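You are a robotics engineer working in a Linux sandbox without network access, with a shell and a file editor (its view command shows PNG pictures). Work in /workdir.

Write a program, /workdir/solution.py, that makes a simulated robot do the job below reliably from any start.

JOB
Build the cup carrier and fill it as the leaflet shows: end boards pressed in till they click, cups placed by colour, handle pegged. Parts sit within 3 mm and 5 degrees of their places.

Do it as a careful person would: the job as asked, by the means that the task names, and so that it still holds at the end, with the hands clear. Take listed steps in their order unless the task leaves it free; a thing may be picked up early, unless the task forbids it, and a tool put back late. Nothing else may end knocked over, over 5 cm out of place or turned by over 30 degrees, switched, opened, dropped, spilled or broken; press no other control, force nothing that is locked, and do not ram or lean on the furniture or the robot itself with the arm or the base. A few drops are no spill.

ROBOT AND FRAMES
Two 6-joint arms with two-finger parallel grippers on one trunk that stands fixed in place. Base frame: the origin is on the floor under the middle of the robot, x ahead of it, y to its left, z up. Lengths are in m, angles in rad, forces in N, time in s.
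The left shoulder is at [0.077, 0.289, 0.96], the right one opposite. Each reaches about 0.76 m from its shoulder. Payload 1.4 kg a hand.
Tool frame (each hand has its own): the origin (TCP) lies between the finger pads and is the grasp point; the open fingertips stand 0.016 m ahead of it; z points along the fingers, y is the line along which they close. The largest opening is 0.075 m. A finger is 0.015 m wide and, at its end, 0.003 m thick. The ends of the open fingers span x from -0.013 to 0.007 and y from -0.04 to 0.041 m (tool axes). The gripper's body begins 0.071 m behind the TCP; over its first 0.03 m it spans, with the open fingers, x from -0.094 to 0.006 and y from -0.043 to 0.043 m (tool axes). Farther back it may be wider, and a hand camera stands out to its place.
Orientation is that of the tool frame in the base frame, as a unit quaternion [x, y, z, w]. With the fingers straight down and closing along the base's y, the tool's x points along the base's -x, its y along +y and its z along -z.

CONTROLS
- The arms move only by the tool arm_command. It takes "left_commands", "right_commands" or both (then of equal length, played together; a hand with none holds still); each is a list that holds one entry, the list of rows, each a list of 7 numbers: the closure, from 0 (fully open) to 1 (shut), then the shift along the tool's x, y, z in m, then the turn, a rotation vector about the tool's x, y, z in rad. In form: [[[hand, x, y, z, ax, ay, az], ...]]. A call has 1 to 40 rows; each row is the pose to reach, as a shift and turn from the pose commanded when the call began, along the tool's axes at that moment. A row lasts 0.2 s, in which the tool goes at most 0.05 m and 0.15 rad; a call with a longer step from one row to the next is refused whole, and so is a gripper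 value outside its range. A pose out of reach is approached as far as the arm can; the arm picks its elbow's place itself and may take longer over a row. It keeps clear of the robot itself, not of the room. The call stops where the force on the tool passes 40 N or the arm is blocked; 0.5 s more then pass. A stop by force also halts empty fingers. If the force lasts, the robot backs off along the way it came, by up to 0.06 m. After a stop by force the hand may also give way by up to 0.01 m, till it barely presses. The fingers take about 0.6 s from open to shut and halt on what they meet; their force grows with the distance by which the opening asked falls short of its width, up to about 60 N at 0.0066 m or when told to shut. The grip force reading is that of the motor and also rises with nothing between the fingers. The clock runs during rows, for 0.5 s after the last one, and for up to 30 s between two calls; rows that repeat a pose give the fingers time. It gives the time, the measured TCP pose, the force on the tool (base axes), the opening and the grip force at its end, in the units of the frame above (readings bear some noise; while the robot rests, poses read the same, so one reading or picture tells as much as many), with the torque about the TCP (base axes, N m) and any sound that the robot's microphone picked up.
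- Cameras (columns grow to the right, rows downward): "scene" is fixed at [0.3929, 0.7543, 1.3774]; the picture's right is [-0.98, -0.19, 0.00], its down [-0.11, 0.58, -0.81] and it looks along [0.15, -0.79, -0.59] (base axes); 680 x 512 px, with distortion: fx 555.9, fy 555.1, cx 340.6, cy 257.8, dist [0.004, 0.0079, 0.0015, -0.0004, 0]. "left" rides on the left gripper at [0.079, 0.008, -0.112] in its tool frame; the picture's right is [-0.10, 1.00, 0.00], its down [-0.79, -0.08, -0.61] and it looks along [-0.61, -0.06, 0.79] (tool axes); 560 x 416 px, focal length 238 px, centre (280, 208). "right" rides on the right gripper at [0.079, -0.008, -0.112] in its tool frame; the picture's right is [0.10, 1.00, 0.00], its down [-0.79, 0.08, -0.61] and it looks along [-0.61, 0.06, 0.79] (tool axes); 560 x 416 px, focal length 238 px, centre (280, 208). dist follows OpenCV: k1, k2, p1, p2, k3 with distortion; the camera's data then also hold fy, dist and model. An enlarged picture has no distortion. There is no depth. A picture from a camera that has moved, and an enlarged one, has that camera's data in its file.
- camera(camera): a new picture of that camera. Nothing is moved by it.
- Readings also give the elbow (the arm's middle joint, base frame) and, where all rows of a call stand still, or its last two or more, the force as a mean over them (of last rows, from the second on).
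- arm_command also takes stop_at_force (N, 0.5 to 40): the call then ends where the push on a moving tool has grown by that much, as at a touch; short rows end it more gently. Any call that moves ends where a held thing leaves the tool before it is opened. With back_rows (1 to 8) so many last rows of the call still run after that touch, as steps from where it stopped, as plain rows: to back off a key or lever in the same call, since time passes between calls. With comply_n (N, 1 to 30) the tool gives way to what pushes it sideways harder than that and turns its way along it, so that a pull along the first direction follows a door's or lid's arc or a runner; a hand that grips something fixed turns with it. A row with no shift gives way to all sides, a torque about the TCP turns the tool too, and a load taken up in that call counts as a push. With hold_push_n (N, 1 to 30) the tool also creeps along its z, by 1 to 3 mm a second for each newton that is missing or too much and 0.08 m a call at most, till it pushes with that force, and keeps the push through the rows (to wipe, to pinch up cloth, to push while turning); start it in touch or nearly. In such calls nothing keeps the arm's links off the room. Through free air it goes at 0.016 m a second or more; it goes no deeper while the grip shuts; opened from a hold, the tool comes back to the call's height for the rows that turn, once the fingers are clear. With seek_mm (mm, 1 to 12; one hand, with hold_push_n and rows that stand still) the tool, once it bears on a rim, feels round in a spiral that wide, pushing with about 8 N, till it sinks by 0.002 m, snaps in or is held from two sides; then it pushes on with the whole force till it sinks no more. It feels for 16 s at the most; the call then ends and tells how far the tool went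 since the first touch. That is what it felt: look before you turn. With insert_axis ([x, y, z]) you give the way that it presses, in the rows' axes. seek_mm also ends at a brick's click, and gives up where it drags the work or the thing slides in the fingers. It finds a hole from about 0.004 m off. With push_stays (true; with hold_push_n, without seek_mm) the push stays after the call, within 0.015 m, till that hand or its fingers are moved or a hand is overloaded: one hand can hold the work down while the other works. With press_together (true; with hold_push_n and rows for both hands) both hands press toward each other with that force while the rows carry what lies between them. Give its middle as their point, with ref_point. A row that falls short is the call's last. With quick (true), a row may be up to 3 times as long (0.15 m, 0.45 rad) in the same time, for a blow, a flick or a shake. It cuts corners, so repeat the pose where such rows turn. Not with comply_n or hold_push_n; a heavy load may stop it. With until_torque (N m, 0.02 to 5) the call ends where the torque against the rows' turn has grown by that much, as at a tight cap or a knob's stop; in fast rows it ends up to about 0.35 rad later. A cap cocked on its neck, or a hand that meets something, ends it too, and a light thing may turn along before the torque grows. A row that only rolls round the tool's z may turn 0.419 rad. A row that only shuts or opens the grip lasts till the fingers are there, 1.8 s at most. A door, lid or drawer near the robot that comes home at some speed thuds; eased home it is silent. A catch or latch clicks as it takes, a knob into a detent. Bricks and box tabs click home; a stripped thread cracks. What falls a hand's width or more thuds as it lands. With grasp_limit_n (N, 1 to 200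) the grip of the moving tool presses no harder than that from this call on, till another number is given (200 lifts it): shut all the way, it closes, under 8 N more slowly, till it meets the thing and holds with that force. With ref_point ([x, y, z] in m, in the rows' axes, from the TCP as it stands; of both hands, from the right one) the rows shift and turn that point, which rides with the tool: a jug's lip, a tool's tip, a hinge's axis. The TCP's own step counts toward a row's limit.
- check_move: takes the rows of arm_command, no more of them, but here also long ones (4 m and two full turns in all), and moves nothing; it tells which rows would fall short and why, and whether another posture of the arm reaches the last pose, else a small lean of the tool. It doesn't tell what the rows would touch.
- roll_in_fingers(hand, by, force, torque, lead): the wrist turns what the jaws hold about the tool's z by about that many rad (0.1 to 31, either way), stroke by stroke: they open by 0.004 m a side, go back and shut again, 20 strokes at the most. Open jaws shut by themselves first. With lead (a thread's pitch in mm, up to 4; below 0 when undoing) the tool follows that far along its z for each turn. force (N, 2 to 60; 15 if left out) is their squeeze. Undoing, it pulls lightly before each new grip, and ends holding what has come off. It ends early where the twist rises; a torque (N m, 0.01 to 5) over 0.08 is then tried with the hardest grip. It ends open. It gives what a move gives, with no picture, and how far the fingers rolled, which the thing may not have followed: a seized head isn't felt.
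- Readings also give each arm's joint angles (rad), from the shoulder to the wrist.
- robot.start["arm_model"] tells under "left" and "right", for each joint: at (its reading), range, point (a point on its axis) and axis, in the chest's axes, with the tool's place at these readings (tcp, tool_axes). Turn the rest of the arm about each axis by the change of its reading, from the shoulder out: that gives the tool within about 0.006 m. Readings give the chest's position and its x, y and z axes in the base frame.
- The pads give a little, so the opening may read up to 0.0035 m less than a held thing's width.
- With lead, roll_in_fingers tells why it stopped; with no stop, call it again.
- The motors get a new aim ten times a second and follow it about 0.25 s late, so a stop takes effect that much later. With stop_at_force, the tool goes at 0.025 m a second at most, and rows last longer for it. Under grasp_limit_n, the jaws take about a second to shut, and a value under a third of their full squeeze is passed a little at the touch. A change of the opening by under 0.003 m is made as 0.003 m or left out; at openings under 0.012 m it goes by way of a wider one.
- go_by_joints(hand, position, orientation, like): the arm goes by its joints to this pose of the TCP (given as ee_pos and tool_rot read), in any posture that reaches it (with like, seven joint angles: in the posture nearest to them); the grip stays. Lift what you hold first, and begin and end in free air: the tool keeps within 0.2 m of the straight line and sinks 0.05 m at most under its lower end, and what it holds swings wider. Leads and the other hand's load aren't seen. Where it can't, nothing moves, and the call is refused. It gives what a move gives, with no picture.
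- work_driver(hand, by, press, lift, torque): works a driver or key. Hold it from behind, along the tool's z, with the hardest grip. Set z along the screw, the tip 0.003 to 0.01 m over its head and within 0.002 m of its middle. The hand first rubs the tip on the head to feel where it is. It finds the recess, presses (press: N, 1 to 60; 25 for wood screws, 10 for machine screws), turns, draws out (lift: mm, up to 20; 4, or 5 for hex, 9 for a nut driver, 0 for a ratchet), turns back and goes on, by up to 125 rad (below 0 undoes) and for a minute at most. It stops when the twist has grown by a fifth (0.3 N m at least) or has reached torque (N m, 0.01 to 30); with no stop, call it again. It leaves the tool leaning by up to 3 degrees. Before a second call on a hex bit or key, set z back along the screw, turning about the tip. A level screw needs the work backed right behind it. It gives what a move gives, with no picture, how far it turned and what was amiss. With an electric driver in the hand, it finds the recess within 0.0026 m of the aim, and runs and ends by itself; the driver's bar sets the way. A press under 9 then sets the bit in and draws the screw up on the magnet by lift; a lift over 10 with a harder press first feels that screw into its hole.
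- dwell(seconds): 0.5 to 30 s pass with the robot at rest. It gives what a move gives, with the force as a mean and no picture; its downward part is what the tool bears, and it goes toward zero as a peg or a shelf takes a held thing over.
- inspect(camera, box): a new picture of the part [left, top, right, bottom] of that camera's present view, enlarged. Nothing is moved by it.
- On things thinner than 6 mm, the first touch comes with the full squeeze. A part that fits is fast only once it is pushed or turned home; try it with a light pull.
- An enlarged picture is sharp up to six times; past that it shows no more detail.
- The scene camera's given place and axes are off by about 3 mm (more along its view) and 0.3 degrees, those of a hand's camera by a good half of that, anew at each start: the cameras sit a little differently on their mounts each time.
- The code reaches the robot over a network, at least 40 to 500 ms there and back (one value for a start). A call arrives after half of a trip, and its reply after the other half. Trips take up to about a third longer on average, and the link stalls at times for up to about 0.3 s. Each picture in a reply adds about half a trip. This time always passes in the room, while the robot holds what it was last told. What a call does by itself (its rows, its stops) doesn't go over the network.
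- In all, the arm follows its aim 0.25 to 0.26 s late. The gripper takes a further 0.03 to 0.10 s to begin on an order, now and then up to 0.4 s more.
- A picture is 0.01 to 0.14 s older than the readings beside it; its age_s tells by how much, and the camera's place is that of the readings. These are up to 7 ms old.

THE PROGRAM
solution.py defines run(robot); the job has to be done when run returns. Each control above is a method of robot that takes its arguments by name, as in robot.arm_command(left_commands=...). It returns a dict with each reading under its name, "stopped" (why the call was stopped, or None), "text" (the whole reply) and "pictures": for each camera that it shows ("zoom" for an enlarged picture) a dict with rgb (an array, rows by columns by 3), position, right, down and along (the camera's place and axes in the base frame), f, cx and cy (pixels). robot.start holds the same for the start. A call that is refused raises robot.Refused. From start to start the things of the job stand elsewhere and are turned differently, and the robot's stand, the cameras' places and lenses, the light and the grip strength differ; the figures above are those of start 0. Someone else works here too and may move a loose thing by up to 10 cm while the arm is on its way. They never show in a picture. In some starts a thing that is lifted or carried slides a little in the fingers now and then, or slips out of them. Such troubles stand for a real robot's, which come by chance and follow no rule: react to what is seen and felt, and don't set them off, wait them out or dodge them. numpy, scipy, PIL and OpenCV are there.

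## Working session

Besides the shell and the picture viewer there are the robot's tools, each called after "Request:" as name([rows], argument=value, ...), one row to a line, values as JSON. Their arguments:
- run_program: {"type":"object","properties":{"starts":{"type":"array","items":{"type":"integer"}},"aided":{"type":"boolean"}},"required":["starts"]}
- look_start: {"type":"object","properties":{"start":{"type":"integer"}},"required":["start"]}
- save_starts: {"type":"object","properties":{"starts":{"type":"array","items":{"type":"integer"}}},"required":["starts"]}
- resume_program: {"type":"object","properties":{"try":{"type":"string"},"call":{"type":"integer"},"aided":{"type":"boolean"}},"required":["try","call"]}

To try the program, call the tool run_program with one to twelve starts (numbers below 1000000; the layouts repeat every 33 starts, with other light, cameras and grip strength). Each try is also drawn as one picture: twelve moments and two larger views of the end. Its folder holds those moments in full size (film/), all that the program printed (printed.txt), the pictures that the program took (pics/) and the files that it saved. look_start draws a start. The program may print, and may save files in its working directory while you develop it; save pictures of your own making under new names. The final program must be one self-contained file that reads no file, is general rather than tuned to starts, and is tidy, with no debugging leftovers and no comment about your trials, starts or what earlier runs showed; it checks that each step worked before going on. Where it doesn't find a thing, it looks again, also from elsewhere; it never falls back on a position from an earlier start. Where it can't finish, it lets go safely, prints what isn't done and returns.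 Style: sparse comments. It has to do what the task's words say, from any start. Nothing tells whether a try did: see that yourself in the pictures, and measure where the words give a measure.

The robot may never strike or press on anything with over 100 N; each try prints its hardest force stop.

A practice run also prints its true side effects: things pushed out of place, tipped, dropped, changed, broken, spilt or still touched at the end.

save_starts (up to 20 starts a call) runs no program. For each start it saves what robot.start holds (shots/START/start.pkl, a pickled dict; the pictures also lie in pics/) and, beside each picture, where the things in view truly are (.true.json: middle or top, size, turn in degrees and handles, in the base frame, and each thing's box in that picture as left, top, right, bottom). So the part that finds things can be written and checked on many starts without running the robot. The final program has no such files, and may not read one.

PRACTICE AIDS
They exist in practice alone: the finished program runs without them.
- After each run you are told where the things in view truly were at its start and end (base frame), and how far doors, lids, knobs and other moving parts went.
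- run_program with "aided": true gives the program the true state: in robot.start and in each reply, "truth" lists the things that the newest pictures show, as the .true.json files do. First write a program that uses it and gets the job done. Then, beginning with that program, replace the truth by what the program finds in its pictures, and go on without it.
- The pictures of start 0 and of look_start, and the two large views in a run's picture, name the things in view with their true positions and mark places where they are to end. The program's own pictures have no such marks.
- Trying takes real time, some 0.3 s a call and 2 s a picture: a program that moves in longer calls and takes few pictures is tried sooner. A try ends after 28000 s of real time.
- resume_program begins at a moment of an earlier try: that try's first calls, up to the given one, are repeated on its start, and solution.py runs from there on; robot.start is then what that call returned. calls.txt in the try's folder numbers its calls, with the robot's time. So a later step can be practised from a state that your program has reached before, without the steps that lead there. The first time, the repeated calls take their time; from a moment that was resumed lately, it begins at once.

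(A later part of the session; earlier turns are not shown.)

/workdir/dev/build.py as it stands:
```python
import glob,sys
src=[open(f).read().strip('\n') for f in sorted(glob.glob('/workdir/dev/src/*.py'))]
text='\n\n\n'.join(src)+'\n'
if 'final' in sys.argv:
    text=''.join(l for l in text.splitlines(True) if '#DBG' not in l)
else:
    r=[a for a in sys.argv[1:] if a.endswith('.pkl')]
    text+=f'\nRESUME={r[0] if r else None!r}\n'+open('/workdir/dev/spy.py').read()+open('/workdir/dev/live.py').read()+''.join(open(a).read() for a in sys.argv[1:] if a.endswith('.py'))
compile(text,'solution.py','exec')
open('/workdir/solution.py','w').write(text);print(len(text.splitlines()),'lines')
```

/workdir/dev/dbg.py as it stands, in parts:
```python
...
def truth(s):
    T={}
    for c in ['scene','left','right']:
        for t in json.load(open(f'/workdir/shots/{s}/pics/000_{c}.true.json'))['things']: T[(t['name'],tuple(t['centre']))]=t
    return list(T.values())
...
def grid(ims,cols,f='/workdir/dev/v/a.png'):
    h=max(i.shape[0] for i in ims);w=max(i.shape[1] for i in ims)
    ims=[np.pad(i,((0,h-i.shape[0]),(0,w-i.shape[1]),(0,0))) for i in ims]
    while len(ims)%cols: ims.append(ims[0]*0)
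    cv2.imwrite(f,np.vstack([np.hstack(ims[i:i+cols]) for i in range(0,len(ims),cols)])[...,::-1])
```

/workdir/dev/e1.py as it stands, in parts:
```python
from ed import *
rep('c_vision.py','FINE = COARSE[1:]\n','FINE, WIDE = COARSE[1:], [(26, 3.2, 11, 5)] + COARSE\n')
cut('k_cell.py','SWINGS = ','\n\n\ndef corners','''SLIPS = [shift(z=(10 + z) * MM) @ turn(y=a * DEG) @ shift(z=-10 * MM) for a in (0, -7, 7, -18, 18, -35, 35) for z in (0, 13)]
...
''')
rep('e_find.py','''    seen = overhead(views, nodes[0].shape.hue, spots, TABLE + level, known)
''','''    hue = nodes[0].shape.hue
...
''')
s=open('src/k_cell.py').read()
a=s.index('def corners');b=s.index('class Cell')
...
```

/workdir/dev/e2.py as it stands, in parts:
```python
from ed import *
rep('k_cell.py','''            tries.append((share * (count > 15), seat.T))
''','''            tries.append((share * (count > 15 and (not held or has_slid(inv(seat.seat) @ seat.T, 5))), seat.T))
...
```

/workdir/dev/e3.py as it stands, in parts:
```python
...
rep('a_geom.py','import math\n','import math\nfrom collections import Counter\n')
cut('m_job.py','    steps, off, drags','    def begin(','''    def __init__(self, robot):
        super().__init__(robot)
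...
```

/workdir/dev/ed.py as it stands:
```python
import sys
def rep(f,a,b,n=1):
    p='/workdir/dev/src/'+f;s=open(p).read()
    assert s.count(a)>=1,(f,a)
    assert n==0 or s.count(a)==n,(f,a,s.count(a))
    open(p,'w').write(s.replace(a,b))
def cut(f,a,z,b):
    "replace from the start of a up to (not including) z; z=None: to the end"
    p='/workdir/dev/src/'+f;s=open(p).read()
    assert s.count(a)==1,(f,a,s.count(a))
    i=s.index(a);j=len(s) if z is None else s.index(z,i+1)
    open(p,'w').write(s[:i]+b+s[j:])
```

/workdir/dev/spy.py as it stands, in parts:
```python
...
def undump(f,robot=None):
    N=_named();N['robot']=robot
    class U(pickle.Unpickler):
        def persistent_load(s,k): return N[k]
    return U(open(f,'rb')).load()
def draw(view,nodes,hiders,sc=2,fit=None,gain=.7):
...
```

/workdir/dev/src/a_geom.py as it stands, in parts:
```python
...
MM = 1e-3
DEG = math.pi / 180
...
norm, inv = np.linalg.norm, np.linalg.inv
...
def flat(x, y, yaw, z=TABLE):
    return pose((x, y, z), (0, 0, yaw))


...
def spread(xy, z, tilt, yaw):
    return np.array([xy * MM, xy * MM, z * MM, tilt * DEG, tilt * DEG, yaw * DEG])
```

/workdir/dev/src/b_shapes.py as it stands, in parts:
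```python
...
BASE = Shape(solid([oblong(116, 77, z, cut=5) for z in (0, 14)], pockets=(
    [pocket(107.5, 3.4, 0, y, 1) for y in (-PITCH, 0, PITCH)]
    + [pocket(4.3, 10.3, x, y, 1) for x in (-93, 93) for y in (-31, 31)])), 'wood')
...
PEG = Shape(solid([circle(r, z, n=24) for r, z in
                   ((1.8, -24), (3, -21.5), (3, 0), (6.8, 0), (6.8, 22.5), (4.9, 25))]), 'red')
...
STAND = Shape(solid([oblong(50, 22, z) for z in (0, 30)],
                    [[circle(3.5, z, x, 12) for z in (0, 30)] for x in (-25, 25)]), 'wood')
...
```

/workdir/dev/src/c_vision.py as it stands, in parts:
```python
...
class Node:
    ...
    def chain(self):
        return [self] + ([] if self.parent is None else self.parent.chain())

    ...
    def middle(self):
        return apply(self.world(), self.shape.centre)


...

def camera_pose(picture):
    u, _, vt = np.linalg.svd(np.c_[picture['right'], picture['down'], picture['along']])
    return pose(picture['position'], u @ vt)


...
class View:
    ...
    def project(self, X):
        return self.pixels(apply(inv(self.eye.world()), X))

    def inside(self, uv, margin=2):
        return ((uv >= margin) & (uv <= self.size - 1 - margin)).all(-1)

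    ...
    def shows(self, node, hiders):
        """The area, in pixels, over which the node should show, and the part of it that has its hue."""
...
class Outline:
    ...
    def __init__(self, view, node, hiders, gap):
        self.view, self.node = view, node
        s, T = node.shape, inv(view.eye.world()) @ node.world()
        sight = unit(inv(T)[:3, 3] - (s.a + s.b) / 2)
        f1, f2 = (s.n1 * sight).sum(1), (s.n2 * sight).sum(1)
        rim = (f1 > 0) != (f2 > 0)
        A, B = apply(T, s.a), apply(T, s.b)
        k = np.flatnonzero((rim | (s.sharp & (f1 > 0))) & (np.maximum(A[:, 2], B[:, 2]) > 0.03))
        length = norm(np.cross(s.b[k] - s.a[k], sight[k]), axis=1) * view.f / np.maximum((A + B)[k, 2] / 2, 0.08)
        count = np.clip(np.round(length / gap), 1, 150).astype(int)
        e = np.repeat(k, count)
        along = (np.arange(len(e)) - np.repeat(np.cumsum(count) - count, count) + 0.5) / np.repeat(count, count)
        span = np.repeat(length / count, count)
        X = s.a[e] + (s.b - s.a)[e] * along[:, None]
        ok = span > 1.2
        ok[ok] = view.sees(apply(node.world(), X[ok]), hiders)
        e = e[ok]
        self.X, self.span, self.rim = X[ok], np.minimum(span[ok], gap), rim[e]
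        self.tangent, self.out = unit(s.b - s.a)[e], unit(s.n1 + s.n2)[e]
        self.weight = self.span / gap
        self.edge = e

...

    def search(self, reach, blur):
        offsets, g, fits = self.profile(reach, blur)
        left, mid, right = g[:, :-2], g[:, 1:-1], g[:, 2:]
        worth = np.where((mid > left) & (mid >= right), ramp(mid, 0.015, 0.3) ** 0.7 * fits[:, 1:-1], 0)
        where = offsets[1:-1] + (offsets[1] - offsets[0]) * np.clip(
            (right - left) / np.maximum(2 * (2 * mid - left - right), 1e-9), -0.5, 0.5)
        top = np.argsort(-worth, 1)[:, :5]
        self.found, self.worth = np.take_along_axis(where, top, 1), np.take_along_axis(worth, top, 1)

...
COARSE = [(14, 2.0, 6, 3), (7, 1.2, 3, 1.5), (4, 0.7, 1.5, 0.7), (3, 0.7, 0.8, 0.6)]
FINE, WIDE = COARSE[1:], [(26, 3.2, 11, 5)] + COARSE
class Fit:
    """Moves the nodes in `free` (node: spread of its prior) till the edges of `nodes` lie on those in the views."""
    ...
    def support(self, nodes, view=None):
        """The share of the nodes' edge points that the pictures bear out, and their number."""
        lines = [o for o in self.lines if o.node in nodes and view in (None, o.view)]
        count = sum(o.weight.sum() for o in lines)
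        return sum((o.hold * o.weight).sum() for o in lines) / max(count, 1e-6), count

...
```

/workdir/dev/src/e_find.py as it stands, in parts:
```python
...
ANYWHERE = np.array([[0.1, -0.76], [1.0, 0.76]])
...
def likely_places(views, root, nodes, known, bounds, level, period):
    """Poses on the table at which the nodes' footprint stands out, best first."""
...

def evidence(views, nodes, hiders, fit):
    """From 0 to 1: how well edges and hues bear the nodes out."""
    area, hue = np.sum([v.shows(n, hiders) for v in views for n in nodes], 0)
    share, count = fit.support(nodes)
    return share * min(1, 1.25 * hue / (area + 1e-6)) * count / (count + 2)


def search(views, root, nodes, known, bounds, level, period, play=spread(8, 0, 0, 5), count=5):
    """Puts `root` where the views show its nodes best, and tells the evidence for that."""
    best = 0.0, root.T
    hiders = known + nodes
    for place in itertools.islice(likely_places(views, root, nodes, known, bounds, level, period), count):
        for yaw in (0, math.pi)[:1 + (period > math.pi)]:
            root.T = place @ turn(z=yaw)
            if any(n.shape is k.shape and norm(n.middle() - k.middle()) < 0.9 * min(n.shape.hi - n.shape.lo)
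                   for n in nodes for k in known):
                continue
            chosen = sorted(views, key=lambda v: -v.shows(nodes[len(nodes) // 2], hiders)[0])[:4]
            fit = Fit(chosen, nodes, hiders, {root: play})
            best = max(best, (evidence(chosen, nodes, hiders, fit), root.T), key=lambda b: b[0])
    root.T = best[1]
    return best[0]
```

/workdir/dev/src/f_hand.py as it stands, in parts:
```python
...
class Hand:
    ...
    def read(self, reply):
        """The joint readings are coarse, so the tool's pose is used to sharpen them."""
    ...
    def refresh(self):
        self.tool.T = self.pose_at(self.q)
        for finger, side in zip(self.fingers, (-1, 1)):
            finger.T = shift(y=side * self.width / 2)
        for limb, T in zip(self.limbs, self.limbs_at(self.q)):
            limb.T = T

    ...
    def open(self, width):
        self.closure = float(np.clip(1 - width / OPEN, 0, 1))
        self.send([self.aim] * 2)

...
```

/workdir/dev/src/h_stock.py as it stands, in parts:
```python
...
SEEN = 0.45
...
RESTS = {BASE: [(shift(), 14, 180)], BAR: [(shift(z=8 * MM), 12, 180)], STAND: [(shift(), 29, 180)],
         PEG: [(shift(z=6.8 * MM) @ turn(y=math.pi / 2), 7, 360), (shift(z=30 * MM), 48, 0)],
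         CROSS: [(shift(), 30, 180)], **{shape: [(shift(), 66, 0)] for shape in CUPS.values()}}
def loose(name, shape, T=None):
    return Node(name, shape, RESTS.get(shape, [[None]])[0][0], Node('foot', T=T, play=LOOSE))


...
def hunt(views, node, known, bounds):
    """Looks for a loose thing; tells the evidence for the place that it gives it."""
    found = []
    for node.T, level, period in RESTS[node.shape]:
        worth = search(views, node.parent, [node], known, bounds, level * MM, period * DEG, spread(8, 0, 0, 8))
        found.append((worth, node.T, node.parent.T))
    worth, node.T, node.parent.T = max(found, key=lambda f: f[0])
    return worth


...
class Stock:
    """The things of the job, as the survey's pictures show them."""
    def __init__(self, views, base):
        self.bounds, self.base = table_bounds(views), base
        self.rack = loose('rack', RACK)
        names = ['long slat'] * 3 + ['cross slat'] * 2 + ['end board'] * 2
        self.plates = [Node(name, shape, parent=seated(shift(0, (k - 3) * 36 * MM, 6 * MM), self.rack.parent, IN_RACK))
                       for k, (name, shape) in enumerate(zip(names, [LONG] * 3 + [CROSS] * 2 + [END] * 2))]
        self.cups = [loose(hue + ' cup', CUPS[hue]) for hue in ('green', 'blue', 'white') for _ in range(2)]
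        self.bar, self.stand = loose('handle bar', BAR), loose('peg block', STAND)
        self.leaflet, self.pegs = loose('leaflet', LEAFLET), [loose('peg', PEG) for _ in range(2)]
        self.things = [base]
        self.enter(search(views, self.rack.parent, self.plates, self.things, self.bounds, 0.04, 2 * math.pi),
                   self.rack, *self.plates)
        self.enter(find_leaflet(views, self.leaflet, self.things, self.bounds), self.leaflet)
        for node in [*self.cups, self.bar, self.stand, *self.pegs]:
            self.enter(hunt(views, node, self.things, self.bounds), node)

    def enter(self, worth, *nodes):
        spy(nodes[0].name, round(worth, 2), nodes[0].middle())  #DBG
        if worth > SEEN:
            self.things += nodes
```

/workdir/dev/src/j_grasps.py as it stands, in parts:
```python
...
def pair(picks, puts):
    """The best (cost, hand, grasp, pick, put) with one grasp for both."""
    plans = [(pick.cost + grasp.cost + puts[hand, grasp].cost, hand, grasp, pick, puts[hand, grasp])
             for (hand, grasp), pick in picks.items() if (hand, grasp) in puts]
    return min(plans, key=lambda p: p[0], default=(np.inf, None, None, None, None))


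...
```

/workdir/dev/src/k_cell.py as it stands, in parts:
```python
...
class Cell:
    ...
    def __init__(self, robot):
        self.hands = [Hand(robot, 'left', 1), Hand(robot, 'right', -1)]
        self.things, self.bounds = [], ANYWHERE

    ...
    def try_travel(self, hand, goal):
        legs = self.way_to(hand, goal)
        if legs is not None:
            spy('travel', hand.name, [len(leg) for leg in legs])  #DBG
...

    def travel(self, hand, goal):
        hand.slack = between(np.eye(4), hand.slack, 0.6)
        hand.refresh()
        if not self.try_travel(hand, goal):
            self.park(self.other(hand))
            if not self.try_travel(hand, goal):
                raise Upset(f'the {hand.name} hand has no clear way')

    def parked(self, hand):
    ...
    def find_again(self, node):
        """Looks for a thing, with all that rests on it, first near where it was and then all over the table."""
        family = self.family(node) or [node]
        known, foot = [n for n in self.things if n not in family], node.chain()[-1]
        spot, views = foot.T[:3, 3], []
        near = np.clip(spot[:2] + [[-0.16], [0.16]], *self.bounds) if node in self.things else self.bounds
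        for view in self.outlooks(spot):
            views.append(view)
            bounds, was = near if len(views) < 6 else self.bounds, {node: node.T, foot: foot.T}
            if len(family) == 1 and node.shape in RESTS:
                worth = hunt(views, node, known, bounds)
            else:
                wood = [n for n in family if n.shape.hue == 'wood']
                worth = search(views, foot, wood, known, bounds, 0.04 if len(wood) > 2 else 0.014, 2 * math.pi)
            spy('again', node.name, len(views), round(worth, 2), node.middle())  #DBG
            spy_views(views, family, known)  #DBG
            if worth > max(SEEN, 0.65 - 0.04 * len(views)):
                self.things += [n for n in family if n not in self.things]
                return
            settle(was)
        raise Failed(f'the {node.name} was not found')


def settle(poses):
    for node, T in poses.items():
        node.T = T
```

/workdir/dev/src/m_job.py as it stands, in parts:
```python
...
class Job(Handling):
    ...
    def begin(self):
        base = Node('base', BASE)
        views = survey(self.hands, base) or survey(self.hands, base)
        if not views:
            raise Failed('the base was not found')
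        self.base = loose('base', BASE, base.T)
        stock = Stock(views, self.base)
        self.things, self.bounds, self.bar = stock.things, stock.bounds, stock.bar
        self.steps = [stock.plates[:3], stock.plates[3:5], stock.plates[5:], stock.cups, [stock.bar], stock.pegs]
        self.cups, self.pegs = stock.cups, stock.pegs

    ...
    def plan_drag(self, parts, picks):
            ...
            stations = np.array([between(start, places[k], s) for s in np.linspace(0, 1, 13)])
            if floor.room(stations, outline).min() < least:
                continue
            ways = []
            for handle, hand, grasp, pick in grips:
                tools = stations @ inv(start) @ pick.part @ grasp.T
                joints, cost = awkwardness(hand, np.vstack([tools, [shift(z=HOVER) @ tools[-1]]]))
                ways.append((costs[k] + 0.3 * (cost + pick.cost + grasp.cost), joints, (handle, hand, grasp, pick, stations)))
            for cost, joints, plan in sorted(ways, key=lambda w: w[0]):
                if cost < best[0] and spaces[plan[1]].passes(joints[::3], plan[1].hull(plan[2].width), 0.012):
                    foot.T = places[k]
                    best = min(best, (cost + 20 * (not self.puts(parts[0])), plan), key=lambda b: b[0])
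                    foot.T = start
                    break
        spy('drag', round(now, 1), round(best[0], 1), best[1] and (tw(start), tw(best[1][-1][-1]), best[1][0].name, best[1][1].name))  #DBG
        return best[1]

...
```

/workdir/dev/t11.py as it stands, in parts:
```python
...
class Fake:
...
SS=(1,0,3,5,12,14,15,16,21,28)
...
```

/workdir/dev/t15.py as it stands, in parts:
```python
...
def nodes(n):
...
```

View /workdir/dev/v/a.png

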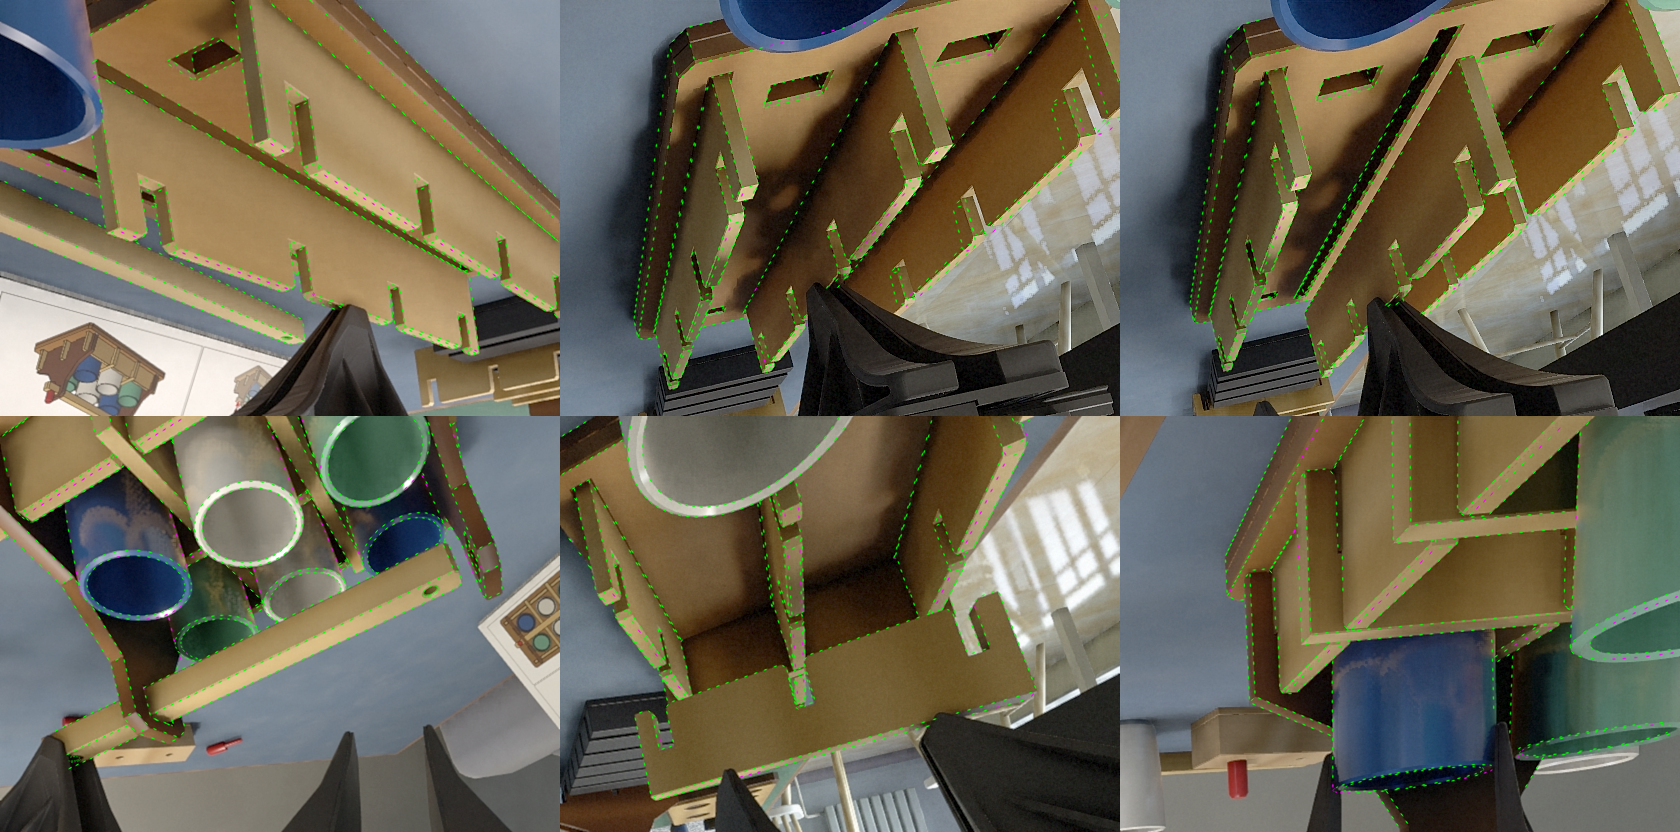

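```bash
cd /workdir/dev; cat > e4.py <<'E'
from ed import *
rep('k_cell.py','self.things, self.bounds = [], ANYWHERE','self.things, self.stock, self.bounds = [], [], ANYWHERE')
rep('k_cell.py','''        family = self.family(node) or [node]
        known, foot = [n for n in self.things if n not in family], node.chain()[-1]
''','''        foot = node.chain()[-1]
        family = [n for n in self.stock if n.chain()[-1] is foot]
        known = [n for n in self.things if n not in family]
''')
rep('h_stock.py','''        self.things = [base]
''','''        self.things, self.all = [base], [base]
''')
rep('h_stock.py','''        if worth > SEEN:
            self.things += nodes''','''        self.all += nodes
        self.things += nodes if worth > SEEN else ()''')
rep('m_job.py','self.things, self.bounds, self.bar = stock.things, stock.bounds, stock.bar','self.things, self.stock, self.bounds = stock.things, stock.all, stock.bounds')
rep('m_job.py','self.cups, self.pegs = stock.cups, stock.pegs','self.cups, self.bar, self.pegs = stock.cups, stock.bar, stock.pegs')
E
python e4.py; ls ../runs/022_start16/find*; cat > t49.py <<'E'
exec(open('dbg.py').read())
fs=sorted(glob.glob('../runs/022_start16/find*.pkl'))
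for f in (fs[0],fs[1],fs[3],fs[-1]):
    views,family,known=undump(f)
    t=time.time();w=hunt(views,family[0],known,np.array([[.2,-.7],[.8,.7]]));print(len(views),w,family[0].middle(),time.time()-t)
grid([draw(v,family,family+known,1) for v in views[:6]],3)
E
OMP_NUM_THREADS=1 python t49.py
```

```text
../runs/022_start16/find0641.pkl
../runs/022_start16/find0688.pkl
../runs/022_start16/find0690.pkl
../runs/022_start16/find0692.pkl
../runs/022_start16/find0694.pkl
../runs/022_start16/find0696.pkl
../runs/022_start16/find0698.pkl
../runs/022_start16/find0702.pkl
../runs/022_start16/find0704.pkl
../runs/022_start16/find0706.pkl
../runs/022_start16/find0708.pkl
../runs/022_start16/find0710.pkl
../runs/022_start16/find0712.pkl
../runs/022_start16/find0714.pkl
../runs/022_start16/find0716.pkl
../runs/022_start16/find0718.pkl
1 0.7989779306202456 [ 0.6235 -0.2808  0.738 ] 1.507833480834961
1 0.0 [ 0.3953 -0.4464  0.7368] 0.8260834217071533
3 0.2744877895973049 [ 0.3874 -0.4317  0.7605] 1.031724452972412
15 0.2610901651131158 [ 0.3926 -0.4276  0.7605] 1.8791005611419678
```

```bash
cd /workdir/dev; python - <<'E'
exec(open('dbg.py').read())
print([t for t in truth(16) if 'peg' in t['name']])
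views,family,known=undump('../runs/022_start16/find0718.pkl')
w=hunt(views,family[0],known,np.array([[.2,-.7],[.8,.7]]))
ims=[]
for v in views:
    uv=v.project(family[0].middle()[None])[0]
    if v.inside(uv,30) and len(ims)<8:
        im=draw(v,family+[k for k in known if k.shape is STAND],family+known,5);x,y=(uv*5).astype(int);ims.append(im[max(y-150,0):y+150,max(x-200,0):x+200])
grid(ims,4)
E
```

```text
[{'name': 'handle peg', 'centre': [0.396, -0.433, 0.761], 'size': [0.014, 0.014, 0.049], 'yaw': -33.0, 'tilt': 0, 'foot_top_z': [0.737, 0.786], 'box': [282, 193, 291, 208]}, {'name': 'handle peg', 'centre': [0.555, -0.41, 0.737], 'size': [0.014, 0.014, 0.049], 'yaw': 2.0, 'tilt': 90, 'foot_top_z': [0.73, 0.744], 'box': [274, 250, 298, 257]}]
```

View /workdir/dev/v/a.png

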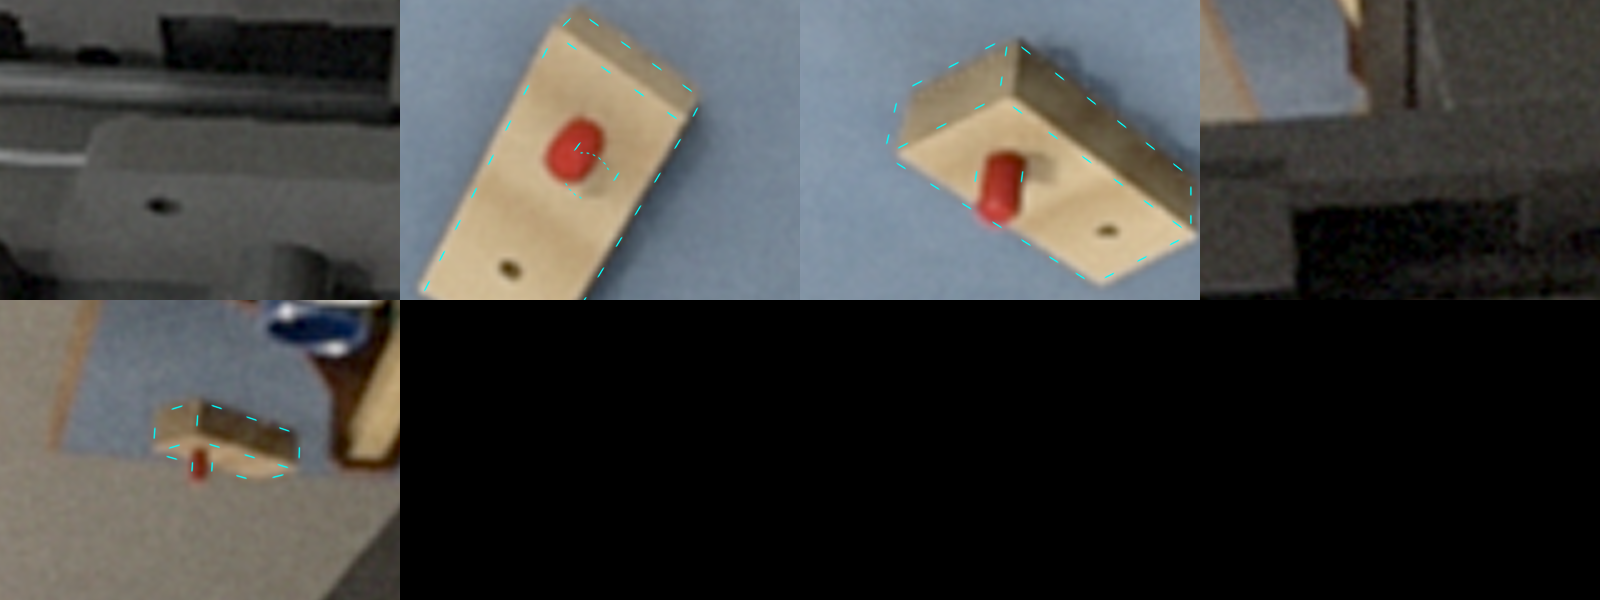

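```bash
cd /workdir/dev; cat t14.py | head -30; ls t1*.py t2*.py; cat > e5.py <<'E'
from ed import *
rep('c_vision.py','ok = span > 1.2','ok = span > (0.3 if s is PEG else 1.2)')
rep('e_find.py','''            fit = Fit(chosen, nodes, hiders, {root: play})
''','''            fit = Fit(chosen, nodes, hiders, {root: play}, FINE if nodes[0].shape is PEG else COARSE)
''')
E
python e5.py; cat > t49.py <<'E'
exec(open('dbg.py').read())
fs=sorted(glob.glob('../runs/022_start16/find*.pkl'))
for f in fs[1:6]+fs[-1:]:
    views,family,known=undump(f)
    node=family[0]
    for node.T,level,period in RESTS[PEG]:
        print('   ',[T[:2,3] for T in itertools.islice(likely_places(views,node.parent,[node],known,np.array([[.2,-.7],[.8,.7]]),level*MM,period*DEG),4)],search(views,node.parent,[node],known,np.array([[.2,-.7],[.8,.7]]),level*MM,period*DEG,spread(8,0,0,8)),node.middle())
E
OMP_NUM_THREADS=1 python t49.py
```

```text
from t12 import *
def group(name,shape,T=None):
    foot=Node('foot',play=spread(3,0,0,2));return foot,Node(name,shape,T,foot)
SILL=Shape(block(0,24,-210,210,0,1),'white')
out={}
for n in SS[int(sys.argv[1])::2]:
    t=time.time()
    b,V=views(n);bounds=table_bounds(V);known=[b];tr=truth(n);off=b.T[:2,3]-[x for x in tr if x['name']=='carrier base'][0]['centre'][:2]
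    foot,rack=group('rack',RACK)
    P=[Node('plate',s,shift(0,(i-3)*.036,.006),foot) for i,s in enumerate([LONG]*3+[CROSS]*2+[END]*2)]
    e=search(V,foot,P,known,bounds,.04,2*math.pi);known+=P+[rack];res=[('rack',round(e,2))]
    for hue in('blue','green','white'):
        for k in range(2):
            f,c=group('cup',CUPS[hue]);e=search(V,f,[c],known,bounds,.066,0);known.append(c)
            res.append((hue[0],round(e,2),round(1e3*min(norm(f.T[:2,3]-off-x['centre'][:2]) for x in tr if 'cup' in x['name']))))
    f,c=group('bar',BAR,shift(z=.008));e=search(V,f,[c],known,bounds,.012,math.pi);known.append(c);res.append(('bar',round(e,2),round(1e3*min(norm(f.T[:2,3]-off-x['centre'][:2]) for x in tr if 'bar' in x['name']))))
    f,c=group('stand',STAND);e=search(V,f,[c],known,bounds,.028,math.pi);known.append(c);res.append(('stand',round(e,2)))
    print(n,res,round(time.time()-t),flush=True)
    pickle.dump([(k.name,k.shape.hue,k.world()) for k in known],open(f'map{n}.pkl','wb'))
t1.py
t10.py
t11.py
t12.py
t13.py
t14.py
t15.py
t16.py
t17.py
t18.py
t19.py
t2.py
t20.py
t21.py
t22.py
t23.py
t24.py
t25.py
t26.py
t27.py
t28.py
t29.py
    [array([ 0.772, -0.286]), array([ 0.76 , -0.206]), array([ 0.758, -0.19 ]), array([ 0.768, -0.264])] 0.0 [ 0.3953 -0.4464  0.7368]
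    [array([ 0.452, -0.176]), array([ 0.402, -0.182]), array([ 0.428, -0.126]), array([ 0.716, -0.266])] 0.0 [ 0.3948 -0.4464  0.7605]
    [array([ 0.772, -0.286]), array([ 0.76 , -0.206]), array([ 0.758, -0.19 ]), array([ 0.768, -0.264])] 0.0 [ 0.3953 -0.4464  0.7368]
    [array([ 0.388, -0.432]), array([ 0.464, -0.382]), array([ 0.25 , -0.482]), array([ 0.466, -0.304])] 0.36438674848829006 [ 0.3882 -0.4324  0.7605]
    [array([ 0.608, -0.48 ]), array([ 0.772, -0.286]), array([ 0.76 , -0.206]), array([ 0.758, -0.19 ])] 0.0 [ 0.523  -0.4193  0.7368]
    [array([ 0.388, -0.432]), array([ 0.51 , -0.402]), array([ 0.25 , -0.482]), array([ 0.518, -0.422])] 0.36438674848829006 [ 0.3882 -0.4324  0.7605]
    [array([ 0.608, -0.48 ]), array([ 0.772, -0.286]), array([ 0.762, -0.218]), array([ 0.766, -0.248])] 0.0 [ 0.523  -0.4193  0.7368]
    [array([ 0.388, -0.432]), array([ 0.51 , -0.402]), array([ 0.25 , -0.482]), array([ 0.518, -0.422])] 0.36438674848829006 [ 0.3882 -0.4324  0.7605]
    [array([ 0.55 , -0.412]), array([ 0.772, -0.286]), array([ 0.762, -0.218]), array([ 0.766, -0.248])] 0.0 [ 0.4277 -0.1251  0.7368]
    [array([ 0.388, -0.432]), array([ 0.25 , -0.482]), array([ 0.256, -0.604]), array([ 0.428, -0.114])] 0.36438674848829006 [ 0.3882 -0.4324  0.7605]
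    [array([ 0.55 , -0.412]), array([0.628, 0.654]), array([0.63 , 0.668]), array([ 0.77, -0.27])] 0.26201555260419795 [0.6264 0.6669 0.7368]
    [array([0.588, 0.63 ]), array([ 0.39 , -0.432]), array([0.592, 0.616]), array([0.328, 0.094])] 0.2275884527547926 [ 0.3878 -0.4321  0.7605]
```

```bash
cd /workdir/dev; cat > t49.py <<'E'
exec(open('dbg.py').read())
fs=sorted(glob.glob('../runs/022_start16/find*.pkl'))
ims=[]
for f in fs[2:3]+fs[-1:]:
    views,family,known=undump(f)
    node=family[0];node.T=RESTS[PEG][1][0];node.parent.T=flat(.388,-.432,0);hiders=known+[node]
    chosen = sorted(views, key=lambda v: -v.shows(node, hiders)[0])[:4]
    fit=Fit(chosen,[node],hiders,{node.parent:spread(8,0,0,8)},FINE)
    print(fit.support([node]),[v.shows(node,hiders) for v in chosen],node.middle(),[k.middle() for k in known if k.shape is STAND])
    for v in chosen[:3]:
        uv=v.project(node.middle()[None])[0]
        if v.inside(uv,15): im=draw(v,None,None,12,fit);x,y=(uv*12).astype(int);ims.append(im[max(y-200,0):y+200,max(x-200,0):x+200])
grid(ims,4)
E
OMP_NUM_THREADS=1 python t49.py
```

```text
(np.float64(0.7658540314856789), np.float64(8.206617425088838)) [(np.float64(143.25594483267088), np.float64(67.81673291105513)), (np.float64(0.0), np.float64(0.0))] [ 0.3882 -0.4324  0.7605] [array([ 0.4141, -0.4468,  0.745 ])]
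(np.float64(0.46859082304513205), np.float64(28.459345599644934)) [(np.float64(143.16413558640227), np.float64(65.96997025234666)), (np.float64(128.02728319308613), np.float64(33.37130627762399)), (np.float64(119.5428574465089), np.float64(48.1291310256202)), (np.float64(74.2321780228654), np.float64(47.532178216303116))] [ 0.3878 -0.432   0.7605] [array([ 0.4141, -0.4468,  0.745 ])]
```

View /workdir/dev/v/a.png

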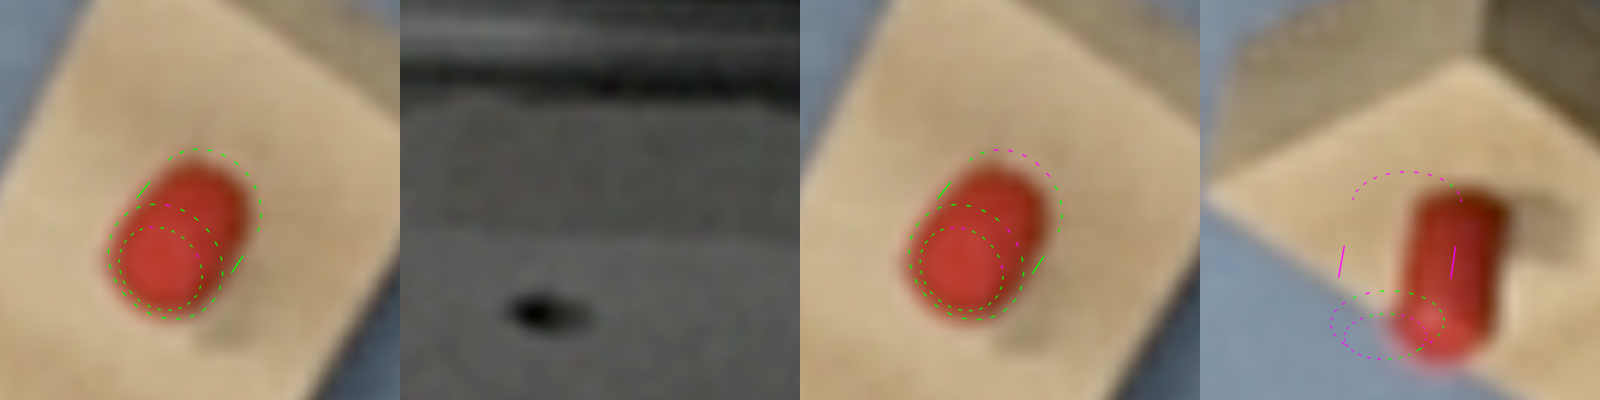

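```bash
cd /workdir/dev; cat > e5.py <<'E'
from ed import *
cut('e_find.py','def evidence(','def search(','''def evidence(views, nodes, hiders, fit):
    """From 0 to 1: how well edges and hues bear the nodes out; blur takes some of the hue from a small thing."""
    areas, hues = np.transpose([v.shows(n, hiders) for v in views for n in nodes])
    share, count = fit.support(nodes)
    gain = 1.2 + 7 / math.sqrt(areas.max() + 50)
    return share * min(1, gain * hues.sum() / (areas.sum() + 1e-6)) * count / (count + 2)


''')
rep('e_find.py','''            fit = Fit(chosen, nodes, hiders, {root: play}, FINE if nodes[0].shape is PEG else COARSE)
            best = max(best, (evidence(chosen, nodes, hiders, fit), root.T), key=lambda b: b[0])
''','''            eyes = {v.eye: v.eye.T for v in chosen if len(chosen) > 1}
            free = {root: play, **dict.fromkeys(eyes, spread(1.5, 1.5, 0.4, 0.4))}
            fit = Fit(chosen, nodes, hiders, free, COARSE)
            best = max(best, (evidence(chosen, nodes, hiders, fit), root.T), key=first)
            settle(eyes)
''')
s=open('src/k_cell.py').read()
a=s.index('\n\ndef settle');fn=s[a:].strip('\n');open('src/k_cell.py','w').write(s[:a])
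rep('c_vision.py','def camera_pose(',fn+'\n\n\ndef camera_pose(')
rep('k_cell.py','''                if not self.try_travel(hand, goal):
                    continue
''','''                if not self.try_travel(hand, goal):
                    continue
                hand.slack = np.eye(4)
                hand.refresh()
''')
E
python e5.py; sed -i 's/key=lambda b: b\[0\])/key=first)/; s/key=lambda f: f\[0\])/key=first)/; s/key=lambda p: p\[0\],/key=first,/; s/key=lambda w: w\[0\])/key=first)/' src/*.py; cat > t49.py <<'E'
exec(open('dbg.py').read())
fs=sorted(glob.glob('../runs/022_start16/find*.pkl'))
for f in fs[1:4]+fs[6:7]+fs[-1:]:
    views,family,known=undump(f)
    node=family[0]
    for node.T,level,period in RESTS[PEG]:
        print('   ',len(views),search(views,node.parent,[node],known,np.array([[.2,-.6],[.7,.5]]),level*MM,period*DEG,spread(8,0,0,8)),node.middle())
E
OMP_NUM_THREADS=1 python t49.py; grep -l "Stock(" t*.py; cat t12.py | head -30
```

```text
    1 0.0 [ 0.3953 -0.4464  0.7368]
    1 0.0 [ 0.3948 -0.4464  0.7605]
    2 0.0 [ 0.3953 -0.4464  0.7368]
    2 0.498443055098618 [ 0.3882 -0.4324  0.7605]
    3 0.0 [ 0.523  -0.4193  0.7368]
    3 0.498443055098618 [ 0.3882 -0.4324  0.7605]
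    6 0.0 [ 0.3953 -0.4464  0.7368]
    6 0.5788854519606925 [ 0.3909 -0.4326  0.7605]
    15 0.0 [ 0.3879 -0.432   0.7368]
    15 0.6501784028377362 [ 0.391  -0.431   0.7605]
t25.py
from sf import *
from t11 import Fake,SS
def views(n):
    r=Fake(n);B,L=pickle.load(open(f'sv{n}.pkl','rb'));V=[]
    for o,(T,body,cl) in zip(r.out,L):
        e=Node('e',T=T);V.append(View(o['p'],e,[Node('g',s,t,e) for s,t in zip(FINGERS+[PALM],body)],cl))
    return Node('base',BASE,B),V
if __name__=='__main__':
    b,V=views(21)
    def tri(*obs):
        A=np.zeros((3,3));c=np.zeros(3)
        for i,u in obs:
            T=V[i].eye.T;d=unit(T[:3,:3]@V[i].rays(u));M=np.eye(3)-np.outer(d,d);A+=M;c+=M@T[:3,3]
        return np.linalg.solve(A,c)
    print(tri((8,(165,125)),(9,(290,144)),(10,(304,262))),tri((8,(333,173)),(9,(461,162)),(10,(467,267))),tri((8,(306,272)),(13,(197,231))),tri((9,(282,264)),(13,(124,273))))
    ims=[]
    for n in (21,14):
        b,V=views(n);sp=lattice(np.array([[.15,-.6],[1,.58]]))
        for hue,z in(('wood',.778),('white',.745),('blue',.802)):
            ims.append(np.repeat((127+127*overhead(V,hue,sp,z,[b]))[::-1,::-1,None],3,2).astype(np.uint8))
    grid([cv2.resize(i,None,fx=.75,fy=.75) for i in ims],3)
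```

```bash
cd /workdir/dev; cat t25.py; cat > t50.py <<'E'
from t12 import *
import dbg
dbg.spy=lambda name,w,p:print(name[:7],w,end=' | ')
for n in SS[int(sys.argv[1])::2]:
    t=time.time();b,V=views(n);S=Stock(V,loose('base',BASE,b.T));tr=truth(n);off=b.T[:2,3]-[x for x in tr if x['name']=='carrier base'][0]['centre'][:2]
    print('\n  ',n,[(round(1e3*min([norm(p.middle()-np.r_[off,0]-x['centre']) for x in tr if k in x['name']]+[1]))) for k,ps in(('peg',S.pegs),('cup',S.cups),('bar',[S.bar])) for p in ps],round(time.time()-t),flush=True)
E
(OMP_NUM_THREADS=1 python t50.py 0 > /tmp/a0 &  OMP_NUM_THREADS=1 python t50.py 1 > /tmp/a1; wait); cat /tmp/a0 /tmp/a1
```

```text
from t12 import *
import dbg
for n in SS[int(sys.argv[1])::2]:
    t=time.time();log=[];dbg.spy=lambda *a:log.append(a)
    b,V=views(n);base=loose('base',BASE,b.T);tr=truth(n);off=b.T[:2,3]-[x for x in tr if x['name']=='carrier base'][0]['centre'][:2]
    try:S=Stock(V,base)
    except Failed as e: print(n,e,log);continue
    print(n,[(a[0],np.round(a[1],2).tolist()) for a in log if a[0] in('standing','peg','leaflet','peg block')],[round(1e3*min([norm(p.middle()[:2]-off-x['centre'][:2]) for x in tr if 'peg' in x['name']] or [1])) for p in S.pegs],round(time.time()-t),flush=True)
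    pickle.dump(dict(bounds=S.bounds,T=[(x.name,x.world()) for x in S.things]),open(f'st{n}.pkl','wb'))

rack 0.75 | leaflet 1.96 | green c 0.84 | green c 0.84 | blue cu 0.73 | blue cu 0.69 | white c 0.84 | white c 0.84 | handle  0.86 | peg blo 0.86 | peg 0.79 | peg 0.72 | 
   1 [4, 7, 4, 2, 1, 0, 2, 4, 3] 15
rack 0.77 | leaflet 1.77 | green c 0.79 | green c 0.79 | blue cu 0.72 | blue cu 0.64 | white c 0.82 | white c 0.79 | handle  0.86 | peg blo 0.77 | peg 0.67 | peg 0.52 | 
   3 [7, 8, 6, 4, 9, 5, 6, 6, 4] 15
rack 0.78 | leaflet 1.89 | green c 0.82 | green c 0.8 | blue cu 0.78 | blue cu 0.71 | white c 0.84 | white c 0.79 | handle  0.88 | peg blo 0.85 | peg 0.8 | peg 0.72 | 
   12 [6, 8, 5, 4, 3, 7, 3, 6, 4] 16
rack 0.75 | leaflet 1.96 | green c 0.86 | green c 0.83 | blue cu 0.81 | blue cu 0.78 | white c 0.86 | white c 0.85 | handle  0.87 | peg blo 0.86 | peg 0.81 | peg 0.78 | 
   15 [2, 3, 2, 2, 1, 1, 1, 2, 2] 16
rack 0.79 | leaflet 1.69 | green c 0.85 | green c 0.85 | blue cu 0.79 | blue cu 0.77 | white c 0.85 | white c 0.84 | handle  0.88 | peg blo 0.85 | peg 0.81 | peg 0.78 | 
   21 [8, 8, 6, 5, 9, 4, 8, 2, 4] 16
rack 0.77 | leaflet 1.89 | green c 0.82 | green c 0.81 | blue cu 0.72 | blue cu 0.67 | white c 0.84 | white c 0.84 | handle  0.84 | peg blo 0.86 | peg 0.79 | peg 0.64 | 
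   0 [2, 2, 2, 2, 3, 2, 0, 3, 1] 15
rack 0.77 | leaflet 1.95 | green c 0.85 | green c 0.84 | blue cu 0.78 | blue cu 0.77 | white c 0.85 | white c 0.85 | handle  0.86 | peg blo 0.86 | peg 0.82 | peg 0.76 | 
   5 [7, 7, 6, 6, 5, 4, 8, 5, 9] 16
rack 0.77 | leaflet 1.88 | green c 0.79 | green c 0.78 | blue cu 0.7 | blue cu 0.69 | white c 0.83 | white c 0.76 | handle  0.87 | peg blo 0.85 | peg 0.8 | peg 0.75 | 
   14 [3, 3, 1, 1, 2, 2, 2, 1, 1] 15
rack 0.74 | leaflet 1.63 | green c 0.83 | green c 0.82 | blue cu 0.72 | blue cu 0.72 | white c 0.84 | white c 0.8 | handle  0.85 | peg blo 0.84 | peg 0.8 | peg 0.69 | 
   16 [3, 2, 1, 1, 2, 2, 1, 0, 3] 15
rack 0.68 | leaflet 1.87 | green c 0.83 | green c 0.81 | blue cu 0.74 | blue cu 0.73 | white c 0.84 | white c 0.72 | handle  0.85 | peg blo 0.84 | peg 0.81 | peg 0.75 | 
   28 [7, 11, 5, 4, 4, 8, 4, 5, 3] 15
```

```bash
cd /workdir/dev; python build.py; python -m pyflakes ../solution.py 2>/dev/null | head
```

```text
2269 lines
```

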